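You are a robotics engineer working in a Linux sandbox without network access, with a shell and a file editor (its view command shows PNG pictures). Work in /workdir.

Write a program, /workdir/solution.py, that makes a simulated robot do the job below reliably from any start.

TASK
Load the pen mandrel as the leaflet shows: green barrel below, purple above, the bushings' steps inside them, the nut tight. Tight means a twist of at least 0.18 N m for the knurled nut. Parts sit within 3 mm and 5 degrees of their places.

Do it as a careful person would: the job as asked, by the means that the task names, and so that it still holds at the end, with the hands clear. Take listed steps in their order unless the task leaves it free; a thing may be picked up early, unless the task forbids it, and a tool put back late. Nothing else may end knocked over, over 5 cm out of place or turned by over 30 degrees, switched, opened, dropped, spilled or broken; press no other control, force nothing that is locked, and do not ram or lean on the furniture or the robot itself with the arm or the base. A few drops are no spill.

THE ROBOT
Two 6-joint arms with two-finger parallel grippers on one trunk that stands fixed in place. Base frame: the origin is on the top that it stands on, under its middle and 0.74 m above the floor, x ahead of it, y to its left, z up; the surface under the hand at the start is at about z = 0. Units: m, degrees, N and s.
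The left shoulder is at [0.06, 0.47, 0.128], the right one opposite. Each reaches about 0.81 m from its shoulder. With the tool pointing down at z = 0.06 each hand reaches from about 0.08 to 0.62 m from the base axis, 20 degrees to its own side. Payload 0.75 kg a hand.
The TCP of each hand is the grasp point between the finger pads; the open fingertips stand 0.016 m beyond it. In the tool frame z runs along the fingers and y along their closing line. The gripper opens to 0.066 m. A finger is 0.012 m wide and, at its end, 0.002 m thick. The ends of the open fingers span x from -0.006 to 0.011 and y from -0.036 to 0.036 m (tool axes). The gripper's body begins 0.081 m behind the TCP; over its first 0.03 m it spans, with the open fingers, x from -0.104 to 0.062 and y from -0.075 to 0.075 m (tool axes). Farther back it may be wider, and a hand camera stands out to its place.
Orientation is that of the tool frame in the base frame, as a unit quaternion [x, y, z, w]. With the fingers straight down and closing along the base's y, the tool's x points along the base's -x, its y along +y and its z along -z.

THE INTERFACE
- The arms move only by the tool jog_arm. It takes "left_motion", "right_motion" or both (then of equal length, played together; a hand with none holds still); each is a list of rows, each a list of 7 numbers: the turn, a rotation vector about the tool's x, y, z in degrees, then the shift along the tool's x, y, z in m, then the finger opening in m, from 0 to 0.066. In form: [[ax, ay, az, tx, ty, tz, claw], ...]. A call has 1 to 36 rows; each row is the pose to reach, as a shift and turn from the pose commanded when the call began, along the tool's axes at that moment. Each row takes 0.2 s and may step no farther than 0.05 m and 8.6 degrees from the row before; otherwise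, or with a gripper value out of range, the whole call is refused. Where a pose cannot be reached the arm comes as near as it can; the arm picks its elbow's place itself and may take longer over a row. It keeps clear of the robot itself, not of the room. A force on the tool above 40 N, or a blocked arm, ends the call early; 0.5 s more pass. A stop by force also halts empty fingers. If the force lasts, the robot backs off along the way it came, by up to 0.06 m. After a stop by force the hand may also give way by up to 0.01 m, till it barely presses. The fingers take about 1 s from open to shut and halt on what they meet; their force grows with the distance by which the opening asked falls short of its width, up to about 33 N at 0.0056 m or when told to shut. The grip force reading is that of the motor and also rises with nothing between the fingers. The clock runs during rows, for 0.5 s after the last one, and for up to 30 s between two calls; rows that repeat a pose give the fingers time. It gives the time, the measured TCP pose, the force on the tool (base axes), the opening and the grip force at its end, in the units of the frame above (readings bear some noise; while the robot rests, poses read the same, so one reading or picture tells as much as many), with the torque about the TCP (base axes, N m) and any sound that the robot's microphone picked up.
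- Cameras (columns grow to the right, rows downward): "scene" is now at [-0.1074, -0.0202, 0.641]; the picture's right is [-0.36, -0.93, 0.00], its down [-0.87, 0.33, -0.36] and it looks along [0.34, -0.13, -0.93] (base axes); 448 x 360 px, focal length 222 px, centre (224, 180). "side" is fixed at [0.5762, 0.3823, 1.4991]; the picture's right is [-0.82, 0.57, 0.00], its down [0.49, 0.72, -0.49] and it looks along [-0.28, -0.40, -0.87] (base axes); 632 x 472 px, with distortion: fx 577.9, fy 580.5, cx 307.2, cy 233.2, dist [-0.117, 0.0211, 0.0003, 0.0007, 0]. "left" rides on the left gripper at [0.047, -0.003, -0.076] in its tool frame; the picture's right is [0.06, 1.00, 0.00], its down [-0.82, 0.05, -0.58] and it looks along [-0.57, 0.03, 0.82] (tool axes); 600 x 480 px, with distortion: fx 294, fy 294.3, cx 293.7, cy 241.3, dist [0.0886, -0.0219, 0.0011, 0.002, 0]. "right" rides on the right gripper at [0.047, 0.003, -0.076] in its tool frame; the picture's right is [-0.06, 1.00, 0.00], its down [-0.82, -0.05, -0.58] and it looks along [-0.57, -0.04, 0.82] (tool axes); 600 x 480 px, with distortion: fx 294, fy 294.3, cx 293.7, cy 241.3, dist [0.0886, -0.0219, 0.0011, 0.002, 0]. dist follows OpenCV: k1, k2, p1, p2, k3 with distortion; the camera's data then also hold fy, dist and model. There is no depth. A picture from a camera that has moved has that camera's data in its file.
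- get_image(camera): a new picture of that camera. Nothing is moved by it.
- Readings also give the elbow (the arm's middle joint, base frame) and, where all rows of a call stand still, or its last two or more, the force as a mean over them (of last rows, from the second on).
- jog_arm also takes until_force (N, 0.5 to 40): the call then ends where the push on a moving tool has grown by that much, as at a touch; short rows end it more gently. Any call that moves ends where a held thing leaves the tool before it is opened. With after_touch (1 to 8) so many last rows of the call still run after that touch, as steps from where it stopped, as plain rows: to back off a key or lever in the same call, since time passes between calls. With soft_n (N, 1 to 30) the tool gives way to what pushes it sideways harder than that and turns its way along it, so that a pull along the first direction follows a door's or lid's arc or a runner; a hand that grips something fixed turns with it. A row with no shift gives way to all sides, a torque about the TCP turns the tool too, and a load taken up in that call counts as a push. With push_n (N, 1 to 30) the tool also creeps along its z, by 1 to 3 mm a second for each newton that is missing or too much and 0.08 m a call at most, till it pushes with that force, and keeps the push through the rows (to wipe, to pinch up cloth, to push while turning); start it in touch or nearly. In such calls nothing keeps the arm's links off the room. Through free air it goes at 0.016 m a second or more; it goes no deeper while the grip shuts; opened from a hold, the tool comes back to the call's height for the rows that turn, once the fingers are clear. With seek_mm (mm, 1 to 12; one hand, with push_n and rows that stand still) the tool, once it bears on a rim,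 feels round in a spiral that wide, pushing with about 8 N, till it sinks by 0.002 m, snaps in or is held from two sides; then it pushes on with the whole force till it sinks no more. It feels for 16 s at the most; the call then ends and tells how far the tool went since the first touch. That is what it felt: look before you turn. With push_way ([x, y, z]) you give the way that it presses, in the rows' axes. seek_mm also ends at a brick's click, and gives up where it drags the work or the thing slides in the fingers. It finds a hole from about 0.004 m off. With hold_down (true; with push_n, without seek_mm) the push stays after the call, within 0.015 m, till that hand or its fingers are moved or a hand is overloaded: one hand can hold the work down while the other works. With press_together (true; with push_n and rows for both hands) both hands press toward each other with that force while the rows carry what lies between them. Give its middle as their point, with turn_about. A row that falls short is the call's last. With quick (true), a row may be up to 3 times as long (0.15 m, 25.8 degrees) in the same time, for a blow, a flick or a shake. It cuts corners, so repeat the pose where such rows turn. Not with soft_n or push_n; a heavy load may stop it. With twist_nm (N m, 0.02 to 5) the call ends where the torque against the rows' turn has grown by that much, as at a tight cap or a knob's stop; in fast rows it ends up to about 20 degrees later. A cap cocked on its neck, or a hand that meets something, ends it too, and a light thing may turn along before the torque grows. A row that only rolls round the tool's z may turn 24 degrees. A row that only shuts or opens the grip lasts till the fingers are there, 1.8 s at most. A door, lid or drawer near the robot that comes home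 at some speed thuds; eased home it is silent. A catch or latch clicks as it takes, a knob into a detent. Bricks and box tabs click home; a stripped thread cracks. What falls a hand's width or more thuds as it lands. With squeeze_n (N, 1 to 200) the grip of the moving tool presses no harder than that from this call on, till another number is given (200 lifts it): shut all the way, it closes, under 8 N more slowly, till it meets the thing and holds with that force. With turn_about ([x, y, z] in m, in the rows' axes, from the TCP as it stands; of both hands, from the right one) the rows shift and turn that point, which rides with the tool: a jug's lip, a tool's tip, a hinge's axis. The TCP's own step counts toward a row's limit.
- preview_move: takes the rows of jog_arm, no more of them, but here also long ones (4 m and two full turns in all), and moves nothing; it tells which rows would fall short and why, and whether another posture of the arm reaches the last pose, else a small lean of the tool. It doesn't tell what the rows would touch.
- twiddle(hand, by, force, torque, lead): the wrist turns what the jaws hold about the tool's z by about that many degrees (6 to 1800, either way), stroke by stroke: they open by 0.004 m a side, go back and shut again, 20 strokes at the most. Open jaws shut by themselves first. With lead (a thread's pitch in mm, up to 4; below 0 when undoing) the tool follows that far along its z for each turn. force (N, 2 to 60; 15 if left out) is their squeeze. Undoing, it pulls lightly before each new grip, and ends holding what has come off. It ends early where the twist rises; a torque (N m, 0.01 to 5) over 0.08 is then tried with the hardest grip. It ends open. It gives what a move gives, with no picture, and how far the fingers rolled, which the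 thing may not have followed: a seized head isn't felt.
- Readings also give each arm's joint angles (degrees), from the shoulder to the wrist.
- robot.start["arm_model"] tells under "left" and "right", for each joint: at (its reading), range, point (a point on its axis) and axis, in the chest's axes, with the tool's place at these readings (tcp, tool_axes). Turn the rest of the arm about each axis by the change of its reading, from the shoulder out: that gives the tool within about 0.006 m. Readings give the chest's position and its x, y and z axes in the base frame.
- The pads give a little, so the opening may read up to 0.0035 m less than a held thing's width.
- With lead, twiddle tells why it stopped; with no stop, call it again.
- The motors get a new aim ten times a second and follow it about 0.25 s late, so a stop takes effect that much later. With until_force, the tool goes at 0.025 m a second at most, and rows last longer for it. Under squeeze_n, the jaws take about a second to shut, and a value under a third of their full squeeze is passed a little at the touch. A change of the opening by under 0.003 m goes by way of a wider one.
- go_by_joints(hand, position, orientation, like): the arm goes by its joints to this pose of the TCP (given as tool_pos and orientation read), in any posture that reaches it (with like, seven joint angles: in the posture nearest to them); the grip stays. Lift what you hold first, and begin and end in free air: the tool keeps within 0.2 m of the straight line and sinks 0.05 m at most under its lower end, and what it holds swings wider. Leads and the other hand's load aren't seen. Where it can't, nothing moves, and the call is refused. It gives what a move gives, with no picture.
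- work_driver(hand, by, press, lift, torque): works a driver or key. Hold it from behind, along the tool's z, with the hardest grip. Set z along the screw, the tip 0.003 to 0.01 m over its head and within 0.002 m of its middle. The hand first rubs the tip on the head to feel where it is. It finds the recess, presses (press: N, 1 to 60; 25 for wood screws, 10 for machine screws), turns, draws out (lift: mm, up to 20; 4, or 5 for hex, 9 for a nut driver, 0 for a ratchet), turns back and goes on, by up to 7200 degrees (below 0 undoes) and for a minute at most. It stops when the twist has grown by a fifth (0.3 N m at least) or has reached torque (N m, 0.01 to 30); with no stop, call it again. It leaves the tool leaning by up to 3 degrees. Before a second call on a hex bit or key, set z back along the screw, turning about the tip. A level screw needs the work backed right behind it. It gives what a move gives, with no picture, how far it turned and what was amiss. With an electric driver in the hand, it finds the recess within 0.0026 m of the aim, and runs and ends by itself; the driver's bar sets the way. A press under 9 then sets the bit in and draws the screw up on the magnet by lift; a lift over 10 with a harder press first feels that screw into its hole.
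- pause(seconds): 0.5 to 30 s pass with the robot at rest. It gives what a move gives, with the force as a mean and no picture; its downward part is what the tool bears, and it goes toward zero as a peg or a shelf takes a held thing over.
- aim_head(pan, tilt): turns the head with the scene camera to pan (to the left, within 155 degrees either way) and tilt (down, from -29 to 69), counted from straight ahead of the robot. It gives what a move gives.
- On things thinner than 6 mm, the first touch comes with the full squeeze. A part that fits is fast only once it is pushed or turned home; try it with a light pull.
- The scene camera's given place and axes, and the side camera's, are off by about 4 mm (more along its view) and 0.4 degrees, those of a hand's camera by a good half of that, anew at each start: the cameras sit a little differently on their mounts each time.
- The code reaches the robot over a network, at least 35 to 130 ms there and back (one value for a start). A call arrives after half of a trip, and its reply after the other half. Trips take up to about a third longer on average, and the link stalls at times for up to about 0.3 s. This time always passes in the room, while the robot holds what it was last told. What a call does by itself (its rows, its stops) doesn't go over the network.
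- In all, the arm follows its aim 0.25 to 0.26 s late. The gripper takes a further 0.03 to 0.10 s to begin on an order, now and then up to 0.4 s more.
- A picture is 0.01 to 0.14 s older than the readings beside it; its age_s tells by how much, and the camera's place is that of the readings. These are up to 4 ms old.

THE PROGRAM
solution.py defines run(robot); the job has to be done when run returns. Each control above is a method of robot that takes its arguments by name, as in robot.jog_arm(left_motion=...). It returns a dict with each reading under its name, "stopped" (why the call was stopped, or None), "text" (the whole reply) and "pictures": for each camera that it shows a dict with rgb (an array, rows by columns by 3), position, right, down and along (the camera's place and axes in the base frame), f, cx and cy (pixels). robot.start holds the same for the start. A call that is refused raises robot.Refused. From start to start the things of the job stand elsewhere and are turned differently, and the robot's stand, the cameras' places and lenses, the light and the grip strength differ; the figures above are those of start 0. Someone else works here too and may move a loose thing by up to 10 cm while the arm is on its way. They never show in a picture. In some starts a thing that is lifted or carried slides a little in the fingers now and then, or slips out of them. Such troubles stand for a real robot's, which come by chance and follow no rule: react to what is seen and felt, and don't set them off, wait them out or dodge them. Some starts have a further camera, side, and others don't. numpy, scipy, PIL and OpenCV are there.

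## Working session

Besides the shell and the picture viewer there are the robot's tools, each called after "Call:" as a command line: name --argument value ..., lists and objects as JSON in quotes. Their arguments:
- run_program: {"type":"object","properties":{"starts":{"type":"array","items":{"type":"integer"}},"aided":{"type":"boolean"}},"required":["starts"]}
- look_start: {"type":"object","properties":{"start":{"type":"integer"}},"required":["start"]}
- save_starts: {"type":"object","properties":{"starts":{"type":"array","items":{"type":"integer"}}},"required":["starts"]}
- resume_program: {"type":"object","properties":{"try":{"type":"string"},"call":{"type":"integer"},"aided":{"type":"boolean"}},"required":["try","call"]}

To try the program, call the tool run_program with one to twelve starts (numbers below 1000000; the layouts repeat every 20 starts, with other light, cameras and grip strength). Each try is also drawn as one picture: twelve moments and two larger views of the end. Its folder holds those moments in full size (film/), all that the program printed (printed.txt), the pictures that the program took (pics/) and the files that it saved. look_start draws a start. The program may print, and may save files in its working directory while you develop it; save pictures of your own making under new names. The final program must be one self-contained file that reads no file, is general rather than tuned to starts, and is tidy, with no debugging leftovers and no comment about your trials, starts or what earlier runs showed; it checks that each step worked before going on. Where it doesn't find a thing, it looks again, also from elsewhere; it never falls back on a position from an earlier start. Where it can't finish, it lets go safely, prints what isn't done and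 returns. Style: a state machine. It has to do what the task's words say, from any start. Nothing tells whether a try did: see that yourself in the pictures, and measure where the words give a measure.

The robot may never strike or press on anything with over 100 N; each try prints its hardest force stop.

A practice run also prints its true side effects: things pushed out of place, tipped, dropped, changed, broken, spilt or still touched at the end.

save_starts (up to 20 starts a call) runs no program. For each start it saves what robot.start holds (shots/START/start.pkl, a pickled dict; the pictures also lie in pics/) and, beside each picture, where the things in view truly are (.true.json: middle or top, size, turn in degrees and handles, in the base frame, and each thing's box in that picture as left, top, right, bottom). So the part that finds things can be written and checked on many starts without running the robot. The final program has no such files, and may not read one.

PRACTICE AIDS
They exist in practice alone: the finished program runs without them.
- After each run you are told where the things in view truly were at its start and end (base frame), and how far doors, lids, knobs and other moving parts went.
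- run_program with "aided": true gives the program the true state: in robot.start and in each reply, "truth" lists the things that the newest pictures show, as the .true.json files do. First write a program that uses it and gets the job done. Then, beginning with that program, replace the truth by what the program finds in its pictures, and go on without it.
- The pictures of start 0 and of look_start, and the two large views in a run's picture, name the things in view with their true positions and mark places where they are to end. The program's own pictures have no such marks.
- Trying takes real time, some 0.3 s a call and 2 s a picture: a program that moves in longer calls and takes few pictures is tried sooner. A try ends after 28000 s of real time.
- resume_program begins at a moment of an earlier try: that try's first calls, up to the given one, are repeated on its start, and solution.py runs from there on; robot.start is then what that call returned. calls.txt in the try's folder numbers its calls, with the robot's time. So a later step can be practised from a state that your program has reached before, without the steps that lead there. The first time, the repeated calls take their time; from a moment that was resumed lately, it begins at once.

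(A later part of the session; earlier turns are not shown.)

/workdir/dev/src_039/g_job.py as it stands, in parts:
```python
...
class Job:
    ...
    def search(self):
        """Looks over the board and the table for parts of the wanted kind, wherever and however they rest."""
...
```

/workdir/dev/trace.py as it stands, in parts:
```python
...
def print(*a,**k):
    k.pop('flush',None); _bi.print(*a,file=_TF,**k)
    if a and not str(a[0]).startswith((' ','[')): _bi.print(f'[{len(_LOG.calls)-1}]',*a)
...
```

Call:
run_program --starts '[156,157,158,159,160,161,162,163,164,165,166,167]'

```text
start 156: the program ran to its end; ended at 674 s after 554 calls; force stops 0; side effects: none; picture: runs/039_start156/film.png
truly, at the start (base frame, m): green pen barrel middle [0.235, -0.37, 0.041], turned 90.0 degrees; purple pen barrel middle [0.235, -0.09, 0.036], turned 90.0 degrees; knurled nut middle [0.2, -0.46, 0.023], turned -90.0 degrees; mandrel leaflet middle [0.441, -0.316, 0.133], turned -87.0 degrees; blue t-shirt middle [0.342, 0.233, 0.031]; mandrel stand middle [0.2, -0.23, 0.126], turned -90.0 degrees; mandrel parts board middle [0.2, -0.23, 0.013], turned -90.0 degrees; folded green t-shirt middle [0.095, 0.195, 0.031], turned -89.0 degrees
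truly, at the end (base frame, m): black spacer middle [0.199, -0.227, 0.22], turned 71.0 degrees; end bushing middle [0.199, -0.227, 0.08], turned 124.0 degrees; green pen barrel middle [0.2, -0.227, 0.111], turned 124.0 degrees; double bushing middle [0.199, -0.227, 0.145], turned 64.0 degrees; purple pen barrel middle [0.199, -0.227, 0.174], turned 85.0 degrees; end bushing middle [0.199, -0.227, 0.199], turned 66.0 degrees; black spacer middle [0.199, -0.228, 0.06], turned 87.0 degrees; knurled nut middle [0.199, -0.228, 0.239], turned 35.0 degrees; mandrel stand middle [0.199, -0.228, 0.126], turned -96.0 degrees; blue t-shirt middle [0.342, 0.233, 0.031]; mandrel parts board middle [0.2, -0.23, 0.013], turned -90.0 degrees; mandrel leaflet middle [0.441, -0.316, 0.133], turned -87.0 degrees; folded green t-shirt middle [0.095, 0.195, 0.031], turned -89.0 degrees

start 157: the program ran to its end; ended at 663 s after 552 calls; force stops 0; side effects: none; picture: runs/039_start157/film.png
truly, at the start (base frame, m): black spacer middle [0.165, -0.12, 0.024], turned 90.0 degrees; green pen barrel middle [0.235, -0.37, 0.041], turned 90.0 degrees; double bushing middle [0.165, 0.0, 0.03], turned 90.0 degrees; purple pen barrel middle [0.235, -0.09, 0.036], turned 90.0 degrees; black spacer middle [0.165, -0.34, 0.024], turned 90.0 degrees; knurled nut middle [0.2, -0.46, 0.023], turned -90.0 degrees; mandrel leaflet middle [0.446, -0.259, 0.133], turned -91.0 degrees; blue t-shirt middle [0.342, 0.233, 0.031]; mandrel stand middle [0.2, -0.23, 0.126], turned -90.0 degrees; mandrel parts board middle [0.2, -0.23, 0.013], turned -90.0 degrees; folded green t-shirt middle [0.095, 0.195, 0.031], turned -89.0 degrees
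truly, at the end (base frame, m): black spacer middle [0.201, -0.231, 0.22], turned 71.0 degrees; end bushing middle [0.201, -0.231, 0.08], turned 123.0 degrees; green pen barrel middle [0.201, -0.231, 0.111], turned 125.0 degrees; double bushing middle [0.201, -0.231, 0.145], turned 66.0 degrees; purple pen barrel middle [0.201, -0.231, 0.174], turned 79.0 degrees; end bushing middle [0.202, -0.231, 0.199], turned 46.0 degrees; black spacer middle [0.201, -0.231, 0.06], turned 123.0 degrees; knurled nut middle [0.201, -0.231, 0.239], turned 24.0 degrees; mandrel stand middle [0.201, -0.231, 0.126], turned -94.0 degrees; mandrel parts board middle [0.2, -0.23, 0.013], turned -90.0 degrees; blue t-shirt middle [0.342, 0.233, 0.031]; mandrel leaflet middle [0.446, -0.259, 0.133], turned -91.0 degrees; folded green t-shirt middle [0.095, 0.195, 0.031], turned -89.0 degrees; folded green t-shirt middle [0.105, 0.199, 0.01], turned -91.0 degrees

start 158: the program ran to its end; ended at 658 s after 585 calls; force stops 0; side effects: none; picture: runs/039_start158/film.png
truly, at the start (base frame, m): black spacer middle [0.165, -0.12, 0.024], turned 90.0 degrees; end bushing middle [0.165, -0.4, 0.025], turned 90.0 degrees; green pen barrel middle [0.235, -0.37, 0.041], turned 90.0 degrees; double bushing middle [0.165, 0.0, 0.03], turned 90.0 degrees; purple pen barrel middle [0.235, -0.09, 0.036], turned 90.0 degrees; end bushing middle [0.165, -0.06, 0.027], turned 90.0 degrees; black spacer middle [0.165, -0.34, 0.024], turned 90.0 degrees; knurled nut middle [0.2, -0.46, 0.023], turned -90.0 degrees; mandrel leaflet middle [0.432, -0.292, 0.133], turned -82.0 degrees; blue t-shirt middle [0.342, 0.233, 0.031]; mandrel stand middle [0.2, -0.23, 0.126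], turned -90.0 degrees; mandrel parts board middle [0.2, -0.23, 0.013], turned -90.0 degrees; folded green t-shirt middle [0.095, 0.195, 0.031], turned -89.0 degrees
truly, at the end (base frame, m): black spacer middle [0.199, -0.228, 0.22], turned 69.0 degrees; end bushing middle [0.199, -0.228, 0.08], turned 127.0 degrees; green pen barrel middle [0.199, -0.228, 0.111], turned 127.0 degrees; double bushing middle [0.199, -0.227, 0.145], turned 67.0 degrees; purple pen barrel middle [0.199, -0.227, 0.174], turned 81.0 degrees; end bushing middle [0.199, -0.227, 0.199], turned 67.0 degrees; black spacer middle [0.199, -0.227, 0.06], turned 128.0 degrees; knurled nut middle [0.198, -0.227, 0.239], turned 28.0 degrees; mandrel stand middle [0.198, -0.227, 0.126], turned -93.0 degrees; mandrel parts board middle [0.2, -0.23, 0.013], turned -90.0 degrees; blue t-shirt middle [0.342, 0.233, 0.031]; mandrel leaflet middle [0.432, -0.292, 0.133], turned -82.0 degrees; folded green t-shirt middle [0.095, 0.195, 0.031], turned -89.0 degrees

start 159: the program ran to its end; ended at 637 s after 575 calls; force stops 0; side effects: none; picture: runs/039_start159/film.png
truly, at the start (base frame, m): black spacer middle [0.165, -0.12, 0.024], turned 90.0 degrees; green pen barrel middle [0.235, -0.37, 0.041], turned 90.0 degrees; purple pen barrel middle [0.235, -0.09, 0.036], turned 90.0 degrees; black spacer middle [0.165, -0.34, 0.024], turned 90.0 degrees; knurled nut middle [0.2, -0.46, 0.023], turned -90.0 degrees; mandrel leaflet middle [0.413, -0.285, 0.133], turned -91.0 degrees; blue t-shirt middle [0.342, 0.233, 0.031]; red t-shirt middle [0.668, -0.323, 0.031]; mandrel stand middle [0.2, -0.23, 0.126], turned -90.0 degrees; mandrel parts board middle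 [0.2, -0.23, 0.013], turned -90.0 degrees; folded green t-shirt middle [0.095, 0.195, 0.031], turned -89.0 degrees; folded green t-shirt middle [0.105, 0.199, 0.01], turned -91.0 degrees
truly, at the end (base frame, m): black spacer middle [0.204, -0.236, 0.22], turned 67.0 degrees; end bushing middle [0.204, -0.236, 0.08], turned 88.0 degrees; green pen barrel middle [0.204, -0.236, 0.111], turned 123.0 degrees; double bushing middle [0.204, -0.236, 0.145], turned 61.0 degrees; purple pen barrel middle [0.204, -0.236, 0.174], turned 76.0 degrees; end bushing middle [0.204, -0.236, 0.199], turned 45.0 degrees; black spacer middle [0.204, -0.236, 0.06], turned 88.0 degrees; knurled nut middle [0.204, -0.236, 0.239], turned 26.0 degrees; mandrel stand middle [0.204, -0.236, 0.126], turned -97.0 degrees; blue t-shirt middle [0.342, 0.233, 0.031]; mandrel parts board middle [0.2, -0.23, 0.013], turned -90.0 degrees; mandrel leaflet middle [0.413, -0.285, 0.133], turned -91.0 degrees; folded green t-shirt middle [0.095, 0.195, 0.031], turned -89.0 degrees; folded green t-shirt middle [0.105, 0.199, 0.01], turned -91.0 degrees

start 160: the program ran to its end; ended at 700 s after 619 calls; force stops 0; side effects: none; picture: runs/039_start160/film.png
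truly, at the start (base frame, m): black spacer middle [0.165, -0.12, 0.024], turned 90.0 degrees; green pen barrel middle [0.235, -0.37, 0.041], turned 90.0 degrees; double bushing middle [0.165, 0.0, 0.03], turned 90.0 degrees; purple pen barrel middle [0.235, -0.09, 0.036], turned 90.0 degrees; black spacer middle [0.165, -0.34, 0.024], turned 90.0 degrees; knurled nut middle [0.2, -0.46, 0.023], turned -90.0 degrees; mandrel leaflet middle [0.423, -0.329, 0.133], turned -91.0 degrees; blue t-shirt middle [0.342, 0.233, 0.031]; mandrel stand middle [0.2, -0.23, 0.126], turned -90.0 degrees; mandrel parts board middle [0.2, -0.23, 0.013], turned -90.0 degrees; folded green t-shirt middle [0.095, 0.195, 0.031], turned -89.0 degrees
truly, at the end (base frame, m): black spacer middle [0.199, -0.228, 0.22], turned 70.0 degrees; end bushing middle [0.199, -0.228, 0.08], turned 92.0 degrees; green pen barrel middle [0.2, -0.228, 0.111], turned 127.0 degrees; double bushing middle [0.199, -0.228, 0.145], turned 65.0 degrees; purple pen barrel middle [0.199, -0.228, 0.174], turned 79.0 degrees; end bushing middle [0.199, -0.228, 0.199], turned 68.0 degrees; black spacer middle [0.199, -0.228, 0.06], turned 92.0 degrees; knurled nut middle [0.199, -0.228, 0.239], turned 29.0 degrees; mandrel stand middle [0.199, -0.228, 0.126], turned -94.0 degrees; blue t-shirt middle [0.342, 0.233, 0.031]; mandrel parts board middle [0.2, -0.23, 0.013], turned -90.0 degrees; mandrel leaflet middle [0.423, -0.329, 0.133], turned -91.0 degrees; folded green t-shirt middle [0.095, 0.195, 0.031], turned -89.0 degrees; folded green t-shirt middle [0.105, 0.199, 0.01], turned -91.0 degrees

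start 161: the program ran to its end; ended at 720 s after 600 calls; force stops 0; side effects: none; picture: runs/039_start161/film.png
truly, at the start (base frame, m): black spacer middle [0.165, -0.12, 0.024], turned 90.0 degrees; green pen barrel middle [0.235, -0.37, 0.041], turned 90.0 degrees; purple pen barrel middle [0.235, -0.09, 0.036], turned 90.0 degrees; black spacer middle [0.165, -0.34, 0.024], turned 90.0 degrees; knurled nut middle [0.2, -0.46, 0.023], turned -90.0 degrees; mandrel leaflet middle [0.404, -0.265, 0.133], turned -93.0 degrees; blue t-shirt middle [0.342, 0.233, 0.031]; mandrel stand middle [0.2, -0.23, 0.126], turned -90.0 degrees; red t-shirt middle [0.668, -0.323, 0.031]; mandrel parts board middle [0.2, -0.23, 0.013], turned -90.0 degrees; folded green t-shirt middle [0.095, 0.195, 0.031], turned -89.0 degrees; folded green t-shirt middle [0.105, 0.199, 0.01], turned -91.0 degrees
truly, at the end (base frame, m): black spacer middle [0.2, -0.228, 0.22], turned 69.0 degrees; end bushing middle [0.2, -0.228, 0.08], turned 84.0 degrees; green pen barrel middle [0.201, -0.228, 0.111], turned 128.0 degrees; double bushing middle [0.2, -0.228, 0.145], turned 55.0 degrees; purple pen barrel middle [0.201, -0.229, 0.174], turned 80.0 degrees; end bushing middle [0.2, -0.228, 0.199], turned 68.0 degrees; black spacer middle [0.2, -0.228, 0.06], turned 94.0 degrees; knurled nut middle [0.2, -0.228, 0.239], turned 24.0 degrees; mandrel stand middle [0.2, -0.228, 0.126], turned -93.0 degrees; blue t-shirt middle [0.342, 0.233, 0.031]; mandrel parts board middle [0.2, -0.23, 0.013], turned -90.0 degrees; mandrel leaflet middle [0.404, -0.265, 0.133], turned -93.0 degrees; folded green t-shirt middle [0.095, 0.195, 0.031], turned -89.0 degrees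; folded green t-shirt middle [0.105, 0.199, 0.01], turned -91.0 degrees
the double bushing does not go on the rod

start 162: the program ran to its end; ended at 707 s after 621 calls; force stops 0; side effects: none; picture: runs/039_start162/film.png
truly, at the start (base frame, m): black spacer middle [0.165, -0.12, 0.024], turned 90.0 degrees; end bushing middle [0.165, -0.4, 0.025], turned 90.0 degrees; green pen barrel middle [0.235, -0.37, 0.041], turned 90.0 degrees; double bushing middle [0.165, 0.0, 0.03], turned 90.0 degrees; purple pen barrel middle [0.235, -0.09, 0.036], turned 90.0 degrees; end bushing middle [0.165, -0.06, 0.027], turned 90.0 degrees; black spacer middle [0.165, -0.34, 0.024], turned 90.0 degrees; knurled nut middle [0.2, -0.46, 0.023], turned -90.0 degrees; mandrel leaflet middle [0.419, -0.326, 0.133], turned -93.0 degrees; blue t-shirt middle [0.342, 0.233, 0.031]; mandrel stand middle [0.2, -0.23, 0.126], turned -90.0 degrees; mandrel parts board middle [0.2, -0.23, 0.013], turned -90.0 degrees; folded green t-shirt middle [0.095, 0.195, 0.031], turned -89.0 degrees
truly, at the end (base frame, m): black spacer middle [0.199, -0.228, 0.22], turned 69.0 degrees; end bushing middle [0.199, -0.228, 0.08], turned 92.0 degrees; green pen barrel middle [0.199, -0.227, 0.111], turned 130.0 degrees; double bushing middle [0.199, -0.228, 0.145], turned 70.0 degrees; purple pen barrel middle [0.199, -0.228, 0.174], turned 91.0 degrees; end bushing middle [0.199, -0.228, 0.199], turned 70.0 degrees; black spacer middle [0.199, -0.228, 0.06], turned 61.0 degrees; knurled nut middle [0.199, -0.228, 0.239], turned 33.0 degrees; mandrel stand middle [0.199, -0.228, 0.126], turned -92.0 degrees; blue t-shirt middle [0.342, 0.233, 0.031]; mandrel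 parts board middle [0.2, -0.23, 0.013], turned -90.0 degrees; mandrel leaflet middle [0.419, -0.326, 0.133], turned -93.0 degrees; folded green t-shirt middle [0.095, 0.195, 0.031], turned -89.0 degrees

start 163: the program ran to its end; ended at 812 s after 667 calls; force stops 0; side effects: none; picture: runs/039_start163/film.png
truly, at the start (base frame, m): green pen barrel middle [0.235, -0.37, 0.041], turned 90.0 degrees; purple pen barrel middle [0.235, -0.09, 0.036], turned 90.0 degrees; knurled nut middle [0.2, -0.46, 0.023], turned -90.0 degrees; mandrel leaflet middle [0.439, -0.282, 0.133], turned -95.0 degrees; blue t-shirt middle [0.342, 0.233, 0.031]; mandrel stand middle [0.2, -0.23, 0.126], turned -90.0 degrees; red t-shirt middle [0.668, -0.323, 0.031]; mandrel parts board middle [0.2, -0.23, 0.013], turned -90.0 degrees; folded green t-shirt middle [0.095, 0.195, 0.031], turned -89.0 degrees; folded green t-shirt middle [0.105, 0.199, 0.01], turned -91.0 degrees
truly, at the end (base frame, m): black spacer middle [0.199, -0.228, 0.22], turned 69.0 degrees; end bushing middle [0.199, -0.228, 0.08], turned 108.0 degrees; green pen barrel middle [0.199, -0.228, 0.111], turned 128.0 degrees; double bushing middle [0.199, -0.228, 0.145], turned 66.0 degrees; purple pen barrel middle [0.199, -0.228, 0.174], turned 89.0 degrees; end bushing middle [0.199, -0.228, 0.199], turned 80.0 degrees; black spacer middle [0.199, -0.228, 0.06], turned 87.0 degrees; knurled nut middle [0.199, -0.228, 0.239], turned 31.0 degrees; mandrel stand middle [0.199, -0.228, 0.126], turned -93.0 degrees; blue t-shirt middle [0.342, 0.233, 0.031]; mandrel parts board middle [0.2, -0.23, 0.013], turned -90.0 degrees; mandrel leaflet middle [0.439, -0.282, 0.133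], turned -95.0 degrees; folded green t-shirt middle [0.095, 0.195, 0.031], turned -89.0 degrees; folded green t-shirt middle [0.105, 0.199, 0.01], turned -91.0 degrees

start 164: the program ran to its end; ended at 715 s after 641 calls; force stops 0; side effects: none; picture: runs/039_start164/film.png
truly, at the start (base frame, m): black spacer middle [0.165, -0.12, 0.024], turned 90.0 degrees; end bushing middle [0.165, -0.4, 0.025], turned 90.0 degrees; green pen barrel middle [0.235, -0.37, 0.041], turned 90.0 degrees; double bushing middle [0.165, 0.0, 0.03], turned 90.0 degrees; purple pen barrel middle [0.235, -0.09, 0.036], turned 90.0 degrees; end bushing middle [0.165, -0.06, 0.027], turned 90.0 degrees; black spacer middle [0.165, -0.34, 0.024], turned 90.0 degrees; knurled nut middle [0.2, -0.46, 0.023], turned -90.0 degrees; mandrel leaflet middle [0.424, -0.329, 0.133], turned -98.0 degrees; blue t-shirt middle [0.342, 0.233, 0.031]; red t-shirt middle [0.668, -0.323, 0.031]; mandrel stand middle [0.2, -0.23, 0.126], turned -90.0 degrees; mandrel parts board middle [0.2, -0.23, 0.013], turned -90.0 degrees; folded green t-shirt middle [0.095, 0.195, 0.031], turned -89.0 degrees; folded green t-shirt middle [0.105, 0.199, 0.01], turned -91.0 degrees
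truly, at the end (base frame, m): black spacer middle [0.202, -0.232, 0.22], turned 69.0 degrees; end bushing middle [0.202, -0.232, 0.08], turned 91.0 degrees; green pen barrel middle [0.203, -0.232, 0.111], turned 127.0 degrees; double bushing middle [0.202, -0.232, 0.145], turned 65.0 degrees; purple pen barrel middle [0.202, -0.232, 0.174], turned 93.0 degrees; end bushing middle [0.202, -0.232, 0.199], turned 67.0 degrees; black spacer middle [0.202, -0.232, 0.06], turned 91.0 degrees; knurled nut middle [0.202, -0.232, 0.239], turned 28.0 degrees; mandrel stand middle [0.202, -0.232, 0.126], turned -93.0 degrees; blue t-shirt middle [0.342, 0.233, 0.031]; mandrel parts board middle [0.2, -0.23, 0.013], turned -90.0 degrees; mandrel leaflet middle [0.424, -0.329, 0.133], turned -98.0 degrees; folded green t-shirt middle [0.095, 0.195, 0.031], turned -89.0 degrees; folded green t-shirt middle [0.105, 0.199, 0.01], turned -91.0 degrees

start 165: the program ran to its end; ended at 795 s after 894 calls; force stops 0; side effects: none; picture: runs/039_start165/film.png
truly, at the start (base frame, m): black spacer middle [0.165, -0.12, 0.024], turned 90.0 degrees; green pen barrel middle [0.235, -0.37, 0.041], turned 90.0 degrees; purple pen barrel middle [0.235, -0.09, 0.036], turned 90.0 degrees; black spacer middle [0.165, -0.34, 0.024], turned 90.0 degrees; knurled nut middle [0.2, -0.46, 0.023], turned -90.0 degrees; mandrel leaflet middle [0.429, -0.304, 0.133], turned -82.0 degrees; blue t-shirt middle [0.342, 0.233, 0.031]; red t-shirt middle [0.668, -0.323, 0.031]; mandrel stand middle [0.2, -0.23, 0.126], turned -90.0 degrees; mandrel parts board middle [0.2, -0.23, 0.013], turned -90.0 degrees; folded green t-shirt middle [0.095, 0.195, 0.031],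 turned -89.0 degrees; folded green t-shirt middle [0.105, 0.199, 0.01], turned -91.0 degrees
truly, at the end (base frame, m): black spacer middle [0.201, -0.23, 0.22], turned 72.0 degrees; end bushing middle [0.201, -0.23, 0.08], turned 93.0 degrees; green pen barrel middle [0.201, -0.23, 0.111], turned 129.0 degrees; double bushing middle [0.201, -0.23, 0.145], turned 68.0 degrees; purple pen barrel middle [0.201, -0.23, 0.174], turned 91.0 degrees; end bushing middle [0.201, -0.23, 0.199], turned 70.0 degrees; black spacer middle [0.201, -0.23, 0.06], turned 89.0 degrees; knurled nut middle [0.201, -0.23, 0.239], turned 37.0 degrees; mandrel stand middle [0.201, -0.23, 0.126], turned -91.0 degrees; blue t-shirt middle [0.342, 0.233, 0.031]; mandrel parts board middle [0.2, -0.23, 0.013], turned -90.0 degrees; mandrel leaflet middle [0.429, -0.304, 0.133], turned -82.0 degrees; folded green t-shirt middle [0.095, 0.195, 0.031], turned -89.0 degrees; folded green t-shirt middle [0.105, 0.199, 0.01], turned -91.0 degrees
what was taken for the knurled nut is not there
no knurled nut is to be had

start 166: the program ran to its end; ended at 610 s after 481 calls; force stops 0; side effects: none; picture: runs/039_start166/film.png
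truly, at the start (base frame, m): black spacer middle [0.165, -0.12, 0.024], turned 90.0 degrees; green pen barrel middle [0.235, -0.37, 0.041], turned 90.0 degrees; purple pen barrel middle [0.235, -0.09, 0.036], turned 90.0 degrees; black spacer middle [0.165, -0.34, 0.024], turned 90.0 degrees; knurled nut middle [0.2, -0.46, 0.023], turned -90.0 degrees; mandrel leaflet middle [0.436, -0.315, 0.133], turned -97.0 degrees; blue t-shirt middle [0.342, 0.233, 0.031]; mandrel stand middle [0.2, -0.23, 0.126], turned -90.0 degrees; red t-shirt middle [0.668, -0.323, 0.031]; mandrel parts board middle [0.2, -0.23, 0.013], turned -90.0 degrees; folded green t-shirt middle [0.095, 0.195, 0.031], turned -89.0 degrees; folded green t-shirt middle [0.105, 0.199, 0.01], turned -91.0 degrees
truly, at the end (base frame, m): black spacer middle [0.199, -0.228, 0.22], turned 69.0 degrees; end bushing middle [0.199, -0.228, 0.08], turned 133.0 degrees; green pen barrel middle [0.198, -0.229, 0.111], turned 126.0 degrees; double bushing middle [0.199, -0.228, 0.145], turned 64.0 degrees; purple pen barrel middle [0.199, -0.228, 0.174], turned 77.0 degrees; end bushing middle [0.199, -0.228, 0.199], turned 78.0 degrees; black spacer middle [0.199, -0.228, 0.06], turned 88.0 degrees; knurled nut middle [0.199, -0.228, 0.239], turned 31.0 degrees; mandrel stand middle [0.199, -0.228, 0.126], turned -96.0 degrees; mandrel parts board middle [0.2, -0.23, 0.013], turned -90.0 degrees; blue t-shirt middle [0.342, 0.233, 0.031]; mandrel leaflet middle [0.436, -0.315, 0.133], turned -97.0 degrees; folded green t-shirt middle [0.095, 0.195, 0.031], turned -89.0 degrees; folded green t-shirt middle [0.105, 0.199, 0.01], turned -91.0 degrees

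start 167: the program ran to its end; ended at 737 s after 598 calls; force stops 0; side effects: none; picture: runs/039_start167/film.png
truly, at the start (base frame, m): black spacer middle [0.165, -0.12, 0.024], turned 90.0 degrees; green pen barrel middle [0.235, -0.37, 0.041], turned 90.0 degrees; purple pen barrel middle [0.235, -0.09, 0.036], turned 90.0 degrees; black spacer middle [0.165, -0.34, 0.024], turned 90.0 degrees; knurled nut middle [0.2, -0.46, 0.023], turned -90.0 degrees; mandrel leaflet middle [0.419, -0.269, 0.133], turned -91.0 degrees; blue t-shirt middle [0.342, 0.233, 0.031]; red t-shirt middle [0.668, -0.323, 0.031]; mandrel stand middle [0.2, -0.23, 0.126], turned -90.0 degrees; mandrel parts board middle [0.2, -0.23, 0.013], turned -90.0 degrees; folded green t-shirt middle [0.095, 0.195, 0.031], turned -89.0 degrees; folded green t-shirt middle [0.105, 0.199, 0.01], turned -91.0 degrees
truly, at the end (base frame, m): black spacer middle [0.2, -0.23, 0.22], turned 71.0 degrees; end bushing middle [0.201, -0.23, 0.08], turned 94.0 degrees; green pen barrel middle [0.201, -0.23, 0.111], turned 130.0 degrees; double bushing middle [0.2, -0.23, 0.145], turned 61.0 degrees; purple pen barrel middle [0.2, -0.23, 0.174], turned 94.0 degrees; end bushing middle [0.2, -0.23, 0.199], turned 72.0 degrees; black spacer middle [0.201, -0.23, 0.06], turned 95.0 degrees; knurled nut middle [0.2, -0.23, 0.239], turned 32.0 degrees; mandrel stand middle [0.2, -0.23, 0.126], turned -91.0 degrees; mandrel parts board middle [0.2, -0.23, 0.013], turned -90.0 degrees; blue t-shirt middle [0.342, 0.233, 0.031]; mandrel leaflet middle [0.419, -0.269, 0.133], turned -91.0 degrees; folded green t-shirt middle [0.095, 0.195, 0.031], turned -89.0 degrees;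 folded green t-shirt middle [0.105, 0.199, 0.01], turned -91.0 degrees
```

```bash
cd /workdir/runs; python - <<'E'
import glob,cv2,numpy as np,re
ims=[]
for d in sorted(glob.glob('039_*')):
    f=sorted(glob.glob(d+'/pics/*right.png'),key=lambda f:int(re.search(r'/(\d+)_right',f)[1]))[-1]
    im=cv2.imread(f)[::-1,::-1]; im=im[0:480,235:365].copy(); cv2.putText(im,d[-3:],(2,470),0,.6,(255,255,255),2); ims.append(im)
    C=[l.split() for l in open(d+'/calls.txt') if l[0].isdigit()]
    s=''.join(c[3][0] for c in C); tail=s[s.rfind('p'):]
    print(d, 'nut grips',(tail.count('g')-3)//2, [len(x) for x in tail.split('g')][4::2])
cv2.imwrite('/tmp/m.jpg',np.hstack(ims),[1,90])
E
ls 039_start165/pics | grep png | tr '\n' ' ' | cut -c1-1200
```

```text
039_start156 nut grips 10 [12, 12, 12, 12, 8, 10, 12, 23, 23, 13]
039_start157 nut grips 9 [6, 12, 12, 11, 10, 12, 12, 22, 15]
039_start158 nut grips 9 [10, 12, 12, 10, 12, 11, 10, 23, 19]
039_start159 nut grips 8 [10, 12, 12, 11, 12, 12, 12, 20]
039_start160 nut grips 9 [12, 12, 12, 12, 12, 12, 8, 23, 18]
039_start161 nut grips 9 [12, 12, 11, 10, 12, 11, 11, 22, 15]
039_start162 nut grips 10 [12, 12, 12, 10, 12, 12, 12, 23, 22, 14]
039_start163 nut grips 13 [12, 12, 12, 12, 11, 12, 12, 20, 23, 23, 23, 23, 14]
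039_start164 nut grips 11 [12, 10, 10, 12, 12, 12, 12, 23, 22, 23, 14]
039_start165 nut grips 9 [7, 12, 12, 8, 12, 9, 12, 23, 15]
039_start166 nut grips 8 [12, 12, 12, 12, 12, 10, 12, 18]
039_start167 nut grips 9 [12, 12, 12, 12, 12, 12, 12, 23, 19]
000_left.png 000_right.png 000_scene.png 000_side.png 001_scene.png 002_right.png 006_right.png 010_right.png 016_right.png 020_right.png 025_right.png 029_right.png 034_right.png 038_right.png 043_right.png 046_right.png 053_right.png 076_right.png 319_right.png 441_right.png 447_right.png 465_right.png 469_right.png 472_right.png 479_right.png 498_right.png 501_right.png 506_right.png 512_right.png 525_right.png 529_right.png 533_right.png 538_right.png 556_right.png 559_right.png 564_right.png 572_right.png 583_right.png 586_right.png 590_right.png 597_right.png 610_right.png 624_right.png 629_right.png 633_right.png 637_right.png 641_right.png 645_right.png 649_right.png 654_right.png 658_right.png 662_right.png 666_right.png 670_right.png 674_right.png 678_right.png 682_right.png 686_right.png 690_right.png 694_right.png 698_right.png 703_right.png 707_right.png 711_right.png 715_right.png 719_right.png 723_right.png 727_right.png 731_right.png 737_right.png 742_right.png 747_right.png 752_right.png 757_right.png 762_right.png 765_right.png 776_right.png 791_right.png 793_right.png 802_right.png 806_right.png 820_right.png 824_right.png 838_right.png 842_right.png 852_right.pn
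```

View /tmp/m.jpg

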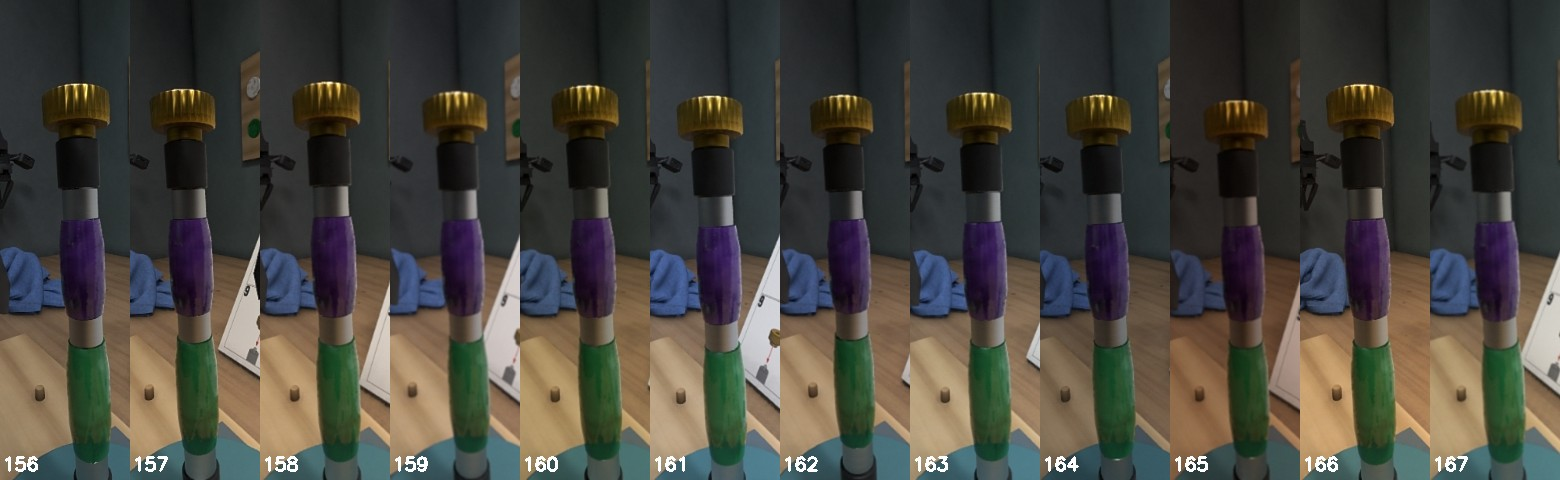

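```bash
cd /workdir/runs/039_start165; python - <<'E'
import cv2,numpy as np
cv2.imwrite('/tmp/m.jpg',np.hstack([cv2.resize(cv2.imread(f'pics/{n}_right.png')[::-1,::-1],None,fx=.66,fy=.66) for n in ('029','624','765','776')]))
E
```

```text
(no output)
```

View /tmp/m.jpg

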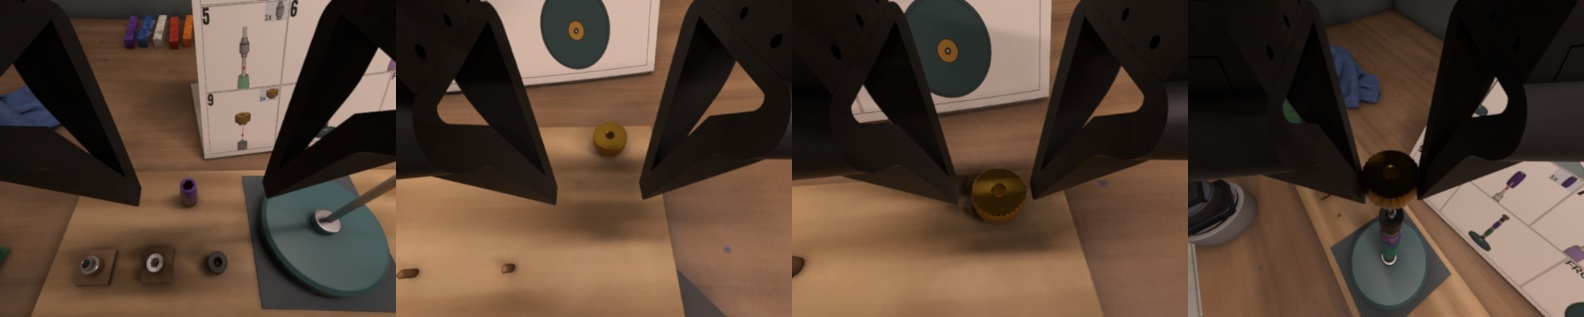

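Call:
run_program --starts '[168,169,170,171,172,173,174,175,176,177]'

```text
start 168: the program ran to its end; ended at 702 s after 571 calls; force stops 0; side effects: none; picture: runs/040_start168/film.png
truly, at the start (base frame, m): black spacer middle [0.165, -0.12, 0.024], turned 90.0 degrees; end bushing middle [0.165, -0.4, 0.025], turned 90.0 degrees; green pen barrel middle [0.235, -0.37, 0.041], turned 90.0 degrees; double bushing middle [0.165, 0.0, 0.03], turned 90.0 degrees; purple pen barrel middle [0.235, -0.09, 0.036], turned 90.0 degrees; end bushing middle [0.165, -0.06, 0.027], turned 90.0 degrees; black spacer middle [0.165, -0.34, 0.024], turned 90.0 degrees; knurled nut middle [0.2, -0.46, 0.023], turned -90.0 degrees; mandrel leaflet middle [0.421, -0.331, 0.133], turned -95.0 degrees; blue t-shirt middle [0.342, 0.233, 0.031]; red t-shirt middle [0.668, -0.323, 0.031]; mandrel stand middle [0.2, -0.23, 0.126], turned -90.0 degrees; mandrel parts board middle [0.2, -0.23, 0.013], turned -90.0 degrees; folded green t-shirt middle [0.095, 0.195, 0.031], turned -89.0 degrees; folded green t-shirt middle [0.105, 0.199, 0.01], turned -91.0 degrees
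truly, at the end (base frame, m): black spacer middle [0.201, -0.231, 0.22], turned 68.0 degrees; end bushing middle [0.201, -0.231, 0.08], turned 124.0 degrees; green pen barrel middle [0.201, -0.231, 0.111], turned 124.0 degrees; double bushing middle [0.201, -0.231, 0.145], turned 62.0 degrees; purple pen barrel middle [0.2, -0.231, 0.174], turned 77.0 degrees; end bushing middle [0.201, -0.231, 0.199], turned 64.0 degrees; black spacer middle [0.201, -0.23, 0.06], turned 88.0 degrees; knurled nut middle [0.2, -0.231, 0.239], turned 29.0 degrees; mandrel stand middle [0.2, -0.231, 0.126], turned -96.0 degrees; blue t-shirt middle [0.342, 0.233, 0.031]; mandrel parts board middle [0.2, -0.23, 0.013], turned -90.0 degrees; mandrel leaflet middle [0.421, -0.331, 0.133], turned -95.0 degrees; folded green t-shirt middle [0.095, 0.195, 0.031], turned -89.0 degrees; folded green t-shirt middle [0.105, 0.199, 0.01], turned -91.0 degrees

start 169: the program ran to its end; ended at 763 s after 687 calls; force stops 0; side effects: none; picture: runs/040_start169/film.png
truly, at the start (base frame, m): green pen barrel middle [0.235, -0.37, 0.041], turned 90.0 degrees; purple pen barrel middle [0.235, -0.09, 0.036], turned 90.0 degrees; knurled nut middle [0.2, -0.46, 0.023], turned -90.0 degrees; mandrel leaflet middle [0.425, -0.275, 0.133], turned -87.0 degrees; blue t-shirt middle [0.342, 0.233, 0.031]; mandrel stand middle [0.2, -0.23, 0.126], turned -90.0 degrees; mandrel parts board middle [0.2, -0.23, 0.013], turned -90.0 degrees; folded green t-shirt middle [0.095, 0.195, 0.031], turned -89.0 degrees
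truly, at the end (base frame, m): black spacer middle [0.198, -0.227, 0.22], turned 70.0 degrees; end bushing middle [0.198, -0.227, 0.08], turned 93.0 degrees; green pen barrel middle [0.198, -0.227, 0.111], turned 129.0 degrees; double bushing middle [0.198, -0.227, 0.145], turned 65.0 degrees; purple pen barrel middle [0.198, -0.227, 0.174], turned 80.0 degrees; end bushing middle [0.198, -0.227, 0.199], turned 55.0 degrees; black spacer middle [0.198, -0.228, 0.06], turned 130.0 degrees; knurled nut middle [0.198, -0.227, 0.239], turned 32.0 degrees; mandrel stand middle [0.198, -0.227, 0.126], turned -93.0 degrees; blue t-shirt middle [0.342, 0.233, 0.031]; mandrel parts board middle [0.2, -0.23, 0.013], turned -90.0 degrees; mandrel leaflet middle [0.425, -0.275, 0.133], turned -87.0 degrees; folded green t-shirt middle [0.095, 0.195, 0.031], turned -89.0 degrees; folded green t-shirt middle [0.105, 0.199, 0.01], turned -91.0 degrees

start 170: the program ran to its end; ended at 643 s after 573 calls; force stops 0; side effects: none; picture: runs/040_start170/film.png
truly, at the start (base frame, m): green pen barrel middle [0.235, -0.37, 0.041], turned 90.0 degrees; purple pen barrel middle [0.235, -0.09, 0.036], turned 90.0 degrees; knurled nut middle [0.2, -0.46, 0.023], turned -90.0 degrees; mandrel leaflet middle [0.437, -0.287, 0.133], turned -83.0 degrees; blue t-shirt middle [0.342, 0.233, 0.031]; mandrel stand middle [0.2, -0.23, 0.126], turned -90.0 degrees; red t-shirt middle [0.668, -0.323, 0.031]; mandrel parts board middle [0.2, -0.23, 0.013], turned -90.0 degrees; folded green t-shirt middle [0.095, 0.195, 0.031], turned -89.0 degrees; folded green t-shirt middle [0.105, 0.199, 0.01], turned -91.0 degrees
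truly, at the end (base frame, m): black spacer middle [0.198, -0.225, 0.22], turned 64.0 degrees; end bushing middle [0.197, -0.225, 0.08], turned 122.0 degrees; green pen barrel middle [0.198, -0.224, 0.111], turned 121.0 degrees; double bushing middle [0.198, -0.225, 0.145], turned 50.0 degrees; purple pen barrel middle [0.198, -0.225, 0.174], turned 84.0 degrees; end bushing middle [0.198, -0.225, 0.199], turned 60.0 degrees; black spacer middle [0.197, -0.225, 0.06], turned 87.0 degrees; knurled nut middle [0.198, -0.225, 0.239], turned 24.0 degrees; mandrel stand middle [0.198, -0.225, 0.126], turned -100.0 degrees; blue t-shirt middle [0.342, 0.233, 0.031]; mandrel parts board middle [0.2, -0.23, 0.013], turned -90.0 degrees; mandrel leaflet middle [0.437, -0.287, 0.133], turned -83.0 degrees; folded green t-shirt middle [0.095, 0.195, 0.031], turned -89.0 degrees; folded green t-shirt middle [0.105, 0.199, 0.01], turned -91.0 degrees

start 171: the program ran to its end; ended at 615 s after 514 calls; force stops 0; side effects: none; picture: runs/040_start171/film.png
truly, at the start (base frame, m): black spacer middle [0.165, -0.12, 0.024], turned 90.0 degrees; green pen barrel middle [0.235, -0.37, 0.041], turned 90.0 degrees; double bushing middle [0.165, 0.0, 0.03], turned 90.0 degrees; purple pen barrel middle [0.235, -0.09, 0.036], turned 90.0 degrees; black spacer middle [0.165, -0.34, 0.024], turned 90.0 degrees; knurled nut middle [0.2, -0.46, 0.023], turned -90.0 degrees; mandrel leaflet middle [0.423, -0.319, 0.133], turned -91.0 degrees; blue t-shirt middle [0.342, 0.233, 0.031]; mandrel stand middle [0.2, -0.23, 0.126], turned -90.0 degrees; mandrel parts board middle [0.2, -0.23, 0.013], turned -90.0 degrees; folded green t-shirt middle [0.095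, 0.195, 0.031], turned -89.0 degrees
truly, at the end (base frame, m): black spacer middle [0.2, -0.229, 0.22], turned 76.0 degrees; end bushing middle [0.2, -0.229, 0.08], turned 126.0 degrees; green pen barrel middle [0.2, -0.229, 0.111], turned 126.0 degrees; double bushing middle [0.2, -0.229, 0.145], turned 66.0 degrees; purple pen barrel middle [0.2, -0.229, 0.174], turned 80.0 degrees; end bushing middle [0.2, -0.229, 0.199], turned 70.0 degrees; black spacer middle [0.2, -0.229, 0.06], turned 90.0 degrees; knurled nut middle [0.2, -0.229, 0.239], turned 29.0 degrees; mandrel stand middle [0.2, -0.229, 0.126], turned -94.0 degrees; blue t-shirt middle [0.342, 0.233, 0.031]; mandrel parts board middle [0.2, -0.23, 0.013], turned -90.0 degrees; mandrel leaflet middle [0.423, -0.319, 0.133], turned -91.0 degrees; folded green t-shirt middle [0.095, 0.195, 0.031], turned -89.0 degrees

start 172: the program ran to its end; ended at 688 s after 576 calls; force stops 0; side effects: none; picture: runs/040_start172/film.png
truly, at the start (base frame, m): green pen barrel middle [0.235, -0.37, 0.041], turned 90.0 degrees; purple pen barrel middle [0.235, -0.09, 0.036], turned 90.0 degrees; black spacer middle [0.165, -0.34, 0.024], turned 90.0 degrees; knurled nut middle [0.2, -0.46, 0.023], turned -90.0 degrees; mandrel leaflet middle [0.432, -0.263, 0.133], turned -89.0 degrees; blue t-shirt middle [0.342, 0.233, 0.031]; mandrel stand middle [0.2, -0.23, 0.126], turned -90.0 degrees; mandrel parts board middle [0.2, -0.23, 0.013], turned -90.0 degrees; folded green t-shirt middle [0.095, 0.195, 0.031], turned -89.0 degrees
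truly, at the end (base frame, m): black spacer middle [0.201, -0.232, 0.22], turned 70.0 degrees; end bushing middle [0.202, -0.232, 0.08], turned 127.0 degrees; green pen barrel middle [0.202, -0.232, 0.111], turned 126.0 degrees; double bushing middle [0.202, -0.232, 0.145], turned 55.0 degrees; purple pen barrel middle [0.201, -0.232, 0.174], turned 95.0 degrees; end bushing middle [0.201, -0.232, 0.199], turned 73.0 degrees; black spacer middle [0.202, -0.232, 0.06], turned 127.0 degrees; knurled nut middle [0.201, -0.232, 0.239], turned 32.0 degrees; mandrel stand middle [0.201, -0.232, 0.126], turned -94.0 degrees; blue t-shirt middle [0.342, 0.233, 0.031]; mandrel parts board middle [0.2, -0.23, 0.013], turned -90.0 degrees; mandrel leaflet middle [0.432, -0.263, 0.133], turned -89.0 degrees; folded green t-shirt middle [0.095, 0.195, 0.031], turned -89.0 degrees; folded green t-shirt middle [0.105, 0.199, 0.01], turned -91.0 degrees

start 173: the program ran to its end; ended at 639 s after 564 calls; force stops 0; side effects: none; picture: runs/040_start173/film.png
truly, at the start (base frame, m): black spacer middle [0.165, -0.12, 0.024], turned 90.0 degrees; green pen barrel middle [0.235, -0.37, 0.041], turned 90.0 degrees; double bushing middle [0.165, 0.0, 0.03], turned 90.0 degrees; purple pen barrel middle [0.235, -0.09, 0.036], turned 90.0 degrees; end bushing middle [0.165, -0.06, 0.027], turned 90.0 degrees; black spacer middle [0.165, -0.34, 0.024], turned 90.0 degrees; knurled nut middle [0.2, -0.46, 0.023], turned -90.0 degrees; mandrel leaflet middle [0.433, -0.316, 0.133], turned -81.0 degrees; blue t-shirt middle [0.342, 0.233, 0.031]; red t-shirt middle [0.668, -0.323, 0.031]; mandrel stand middle [0.2, -0.23, 0.126], turned -90.0 degrees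; mandrel parts board middle [0.2, -0.23, 0.013], turned -90.0 degrees; folded green t-shirt middle [0.095, 0.195, 0.031], turned -89.0 degrees; folded green t-shirt middle [0.105, 0.199, 0.01], turned -91.0 degrees
truly, at the end (base frame, m): black spacer middle [0.201, -0.231, 0.22], turned 72.0 degrees; end bushing middle [0.201, -0.231, 0.08], turned 129.0 degrees; green pen barrel middle [0.201, -0.231, 0.111], turned 129.0 degrees; double bushing middle [0.201, -0.231, 0.145], turned 66.0 degrees; purple pen barrel middle [0.201, -0.231, 0.174], turned 81.0 degrees; end bushing middle [0.201, -0.231, 0.199], turned 55.0 degrees; black spacer middle [0.201, -0.231, 0.06], turned 94.0 degrees; knurled nut middle [0.201, -0.231, 0.239], turned 21.0 degrees; mandrel stand middle [0.201, -0.231, 0.126], turned -92.0 degrees; blue t-shirt middle [0.342, 0.233, 0.031]; mandrel parts board middle [0.2, -0.23, 0.013], turned -90.0 degrees; mandrel leaflet middle [0.433, -0.316, 0.133], turned -81.0 degrees; folded green t-shirt middle [0.095, 0.195, 0.031], turned -89.0 degrees; folded green t-shirt middle [0.105, 0.199, 0.01], turned -91.0 degrees

start 174: the program ran to its end; ended at 709 s after 643 calls; force stops 0; side effects: none; picture: runs/040_start174/film.png
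truly, at the start (base frame, m): black spacer middle [0.165, -0.12, 0.024], turned 90.0 degrees; green pen barrel middle [0.235, -0.37, 0.041], turned 90.0 degrees; purple pen barrel middle [0.235, -0.09, 0.036], turned 90.0 degrees; black spacer middle [0.165, -0.34, 0.024], turned 90.0 degrees; knurled nut middle [0.2, -0.46, 0.023], turned -90.0 degrees; mandrel leaflet middle [0.405, -0.276, 0.133], turned -86.0 degrees; blue t-shirt middle [0.342, 0.233, 0.031]; red t-shirt middle [0.668, -0.323, 0.031]; mandrel stand middle [0.2, -0.23, 0.126], turned -90.0 degrees; mandrel parts board middle [0.2, -0.23, 0.013], turned -90.0 degrees; folded green t-shirt middle [0.095, 0.195, 0.031], turned -89.0 degrees; folded green t-shirt middle [0.105, 0.199, 0.01], turned -91.0 degrees
truly, at the end (base frame, m): black spacer middle [0.2, -0.231, 0.22], turned 71.0 degrees; end bushing middle [0.2, -0.231, 0.08], turned 91.0 degrees; green pen barrel middle [0.2, -0.231, 0.111], turned 127.0 degrees; double bushing middle [0.2, -0.231, 0.145], turned 62.0 degrees; purple pen barrel middle [0.2, -0.231, 0.174], turned 80.0 degrees; end bushing middle [0.2, -0.231, 0.199], turned 69.0 degrees; black spacer middle [0.201, -0.231, 0.06], turned 93.0 degrees; knurled nut middle [0.201, -0.231, 0.239], turned 31.0 degrees; mandrel stand middle [0.201, -0.231, 0.126], turned -93.0 degrees; mandrel parts board middle [0.2, -0.23, 0.013], turned -90.0 degrees; blue t-shirt middle [0.342, 0.233, 0.031]; mandrel leaflet middle [0.405, -0.276, 0.133], turned -86.0 degrees; folded green t-shirt middle [0.095, 0.195, 0.031], turned -89.0 degrees; folded green t-shirt middle [0.105, 0.199, 0.01], turned -91.0 degrees

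start 175: the program ran to its end; ended at 643 s after 538 calls; force stops 0; side effects: none; picture: runs/040_start175/film.png
truly, at the start (base frame, m): black spacer middle [0.165, -0.12, 0.024], turned 90.0 degrees; end bushing middle [0.165, -0.4, 0.025], turned 90.0 degrees; green pen barrel middle [0.235, -0.37, 0.041], turned 90.0 degrees; double bushing middle [0.165, 0.0, 0.03], turned 90.0 degrees; purple pen barrel middle [0.235, -0.09, 0.036], turned 90.0 degrees; end bushing middle [0.165, -0.06, 0.027], turned 90.0 degrees; black spacer middle [0.165, -0.34, 0.024], turned 90.0 degrees; knurled nut middle [0.2, -0.46, 0.023], turned -90.0 degrees; mandrel leaflet middle [0.442, -0.3, 0.133], turned -96.0 degrees; blue t-shirt middle [0.342, 0.233, 0.031]; mandrel stand middle [0.2, -0.23, 0.126], turned -90.0 degrees; red t-shirt middle [0.668, -0.323, 0.031]; mandrel parts board middle [0.2, -0.23, 0.013], turned -90.0 degrees; folded green t-shirt middle [0.095, 0.195, 0.031], turned -89.0 degrees; folded green t-shirt middle [0.105, 0.199, 0.01], turned -91.0 degrees
truly, at the end (base frame, m): black spacer middle [0.199, -0.228, 0.22], turned 69.0 degrees; end bushing middle [0.199, -0.228, 0.08], turned 126.0 degrees; green pen barrel middle [0.199, -0.228, 0.111], turned 126.0 degrees; double bushing middle [0.199, -0.228, 0.145], turned 63.0 degrees; purple pen barrel middle [0.2, -0.228, 0.174], turned 78.0 degrees; end bushing middle [0.199, -0.228, 0.199], turned 66.0 degrees; black spacer middle [0.199, -0.228, 0.06], turned 90.0 degrees; knurled nut middle [0.199, -0.228, 0.239], turned 25.0 degrees; mandrel stand middle [0.199, -0.228, 0.126], turned -96.0 degrees; blue t-shirt middle [0.342, 0.233, 0.031]; mandrel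 parts board middle [0.2, -0.23, 0.013], turned -90.0 degrees; mandrel leaflet middle [0.442, -0.3, 0.133], turned -96.0 degrees; folded green t-shirt middle [0.095, 0.195, 0.031], turned -89.0 degrees; folded green t-shirt middle [0.105, 0.199, 0.01], turned -91.0 degrees

start 176: the program ran to its end; ended at 607 s after 515 calls; force stops 0; side effects: none; picture: runs/040_start176/film.png
truly, at the start (base frame, m): black spacer middle [0.165, -0.12, 0.024], turned 90.0 degrees; green pen barrel middle [0.235, -0.37, 0.041], turned 90.0 degrees; purple pen barrel middle [0.235, -0.09, 0.036], turned 90.0 degrees; black spacer middle [0.165, -0.34, 0.024], turned 90.0 degrees; knurled nut middle [0.2, -0.46, 0.023], turned -90.0 degrees; mandrel leaflet middle [0.441, -0.316, 0.133], turned -87.0 degrees; blue t-shirt middle [0.342, 0.233, 0.031]; mandrel stand middle [0.2, -0.23, 0.126], turned -90.0 degrees; red t-shirt middle [0.668, -0.323, 0.031]; mandrel parts board middle [0.2, -0.23, 0.013], turned -90.0 degrees; folded green t-shirt middle [0.095, 0.195, 0.031], turned -89.0 degrees; folded green t-shirt middle [0.105, 0.199, 0.01], turned -91.0 degrees
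truly, at the end (base frame, m): black spacer middle [0.201, -0.23, 0.22], turned 65.0 degrees; end bushing middle [0.201, -0.231, 0.08], turned 120.0 degrees; green pen barrel middle [0.201, -0.23, 0.111], turned 122.0 degrees; double bushing middle [0.201, -0.23, 0.145], turned 60.0 degrees; purple pen barrel middle [0.201, -0.23, 0.174], turned 75.0 degrees; end bushing middle [0.201, -0.23, 0.199], turned 64.0 degrees; black spacer middle [0.201, -0.23, 0.06], turned 88.0 degrees; knurled nut middle [0.201, -0.231, 0.239], turned 27.0 degrees; mandrel stand middle [0.201, -0.231, 0.126], turned -98.0 degrees; blue t-shirt middle [0.342, 0.233, 0.031]; mandrel parts board middle [0.2, -0.23, 0.013], turned -90.0 degrees; mandrel leaflet middle [0.441, -0.316, 0.133], turned -87.0 degrees; folded green t-shirt middle [0.095, 0.195, 0.031], turned -89.0 degrees; folded green t-shirt middle [0.105, 0.199, 0.01], turned -91.0 degrees

start 177: the program ran to its end; ended at 669 s after 589 calls; force stops 0; side effects: none; picture: runs/040_start177/film.png
truly, at the start (base frame, m): black spacer middle [0.165, -0.12, 0.024], turned 90.0 degrees; end bushing middle [0.165, -0.4, 0.025], turned 90.0 degrees; green pen barrel middle [0.235, -0.37, 0.041], turned 90.0 degrees; double bushing middle [0.165, 0.0, 0.03], turned 90.0 degrees; purple pen barrel middle [0.235, -0.09, 0.036], turned 90.0 degrees; end bushing middle [0.165, -0.06, 0.027], turned 90.0 degrees; black spacer middle [0.165, -0.34, 0.024], turned 90.0 degrees; knurled nut middle [0.2, -0.46, 0.023], turned -90.0 degrees; mandrel leaflet middle [0.446, -0.259, 0.133], turned -91.0 degrees; blue t-shirt middle [0.342, 0.233, 0.031]; red t-shirt middle [0.668, -0.323, 0.031]; mandrel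 stand middle [0.2, -0.23, 0.126], turned -90.0 degrees; mandrel parts board middle [0.2, -0.23, 0.013], turned -90.0 degrees; folded green t-shirt middle [0.095, 0.195, 0.031], turned -89.0 degrees; folded green t-shirt middle [0.105, 0.199, 0.01], turned -91.0 degrees
truly, at the end (base frame, m): black spacer middle [0.201, -0.232, 0.22], turned 92.0 degrees; end bushing middle [0.201, -0.231, 0.08], turned 123.0 degrees; green pen barrel middle [0.201, -0.232, 0.111], turned 123.0 degrees; double bushing middle [0.201, -0.231, 0.145], turned 62.0 degrees; purple pen barrel middle [0.201, -0.231, 0.174], turned 76.0 degrees; end bushing middle [0.201, -0.232, 0.199], turned 50.0 degrees; black spacer middle [0.201, -0.231, 0.06], turned 87.0 degrees; knurled nut middle [0.201, -0.231, 0.239], turned 27.0 degrees; mandrel stand middle [0.201, -0.231, 0.126], turned -97.0 degrees; mandrel parts board middle [0.2, -0.23, 0.013], turned -90.0 degrees; blue t-shirt middle [0.342, 0.233, 0.031]; mandrel leaflet middle [0.446, -0.259, 0.133], turned -91.0 degrees; folded green t-shirt middle [0.095, 0.195, 0.031], turned -89.0 degrees; folded green t-shirt middle [0.105, 0.199, 0.01], turned -91.0 degrees
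```

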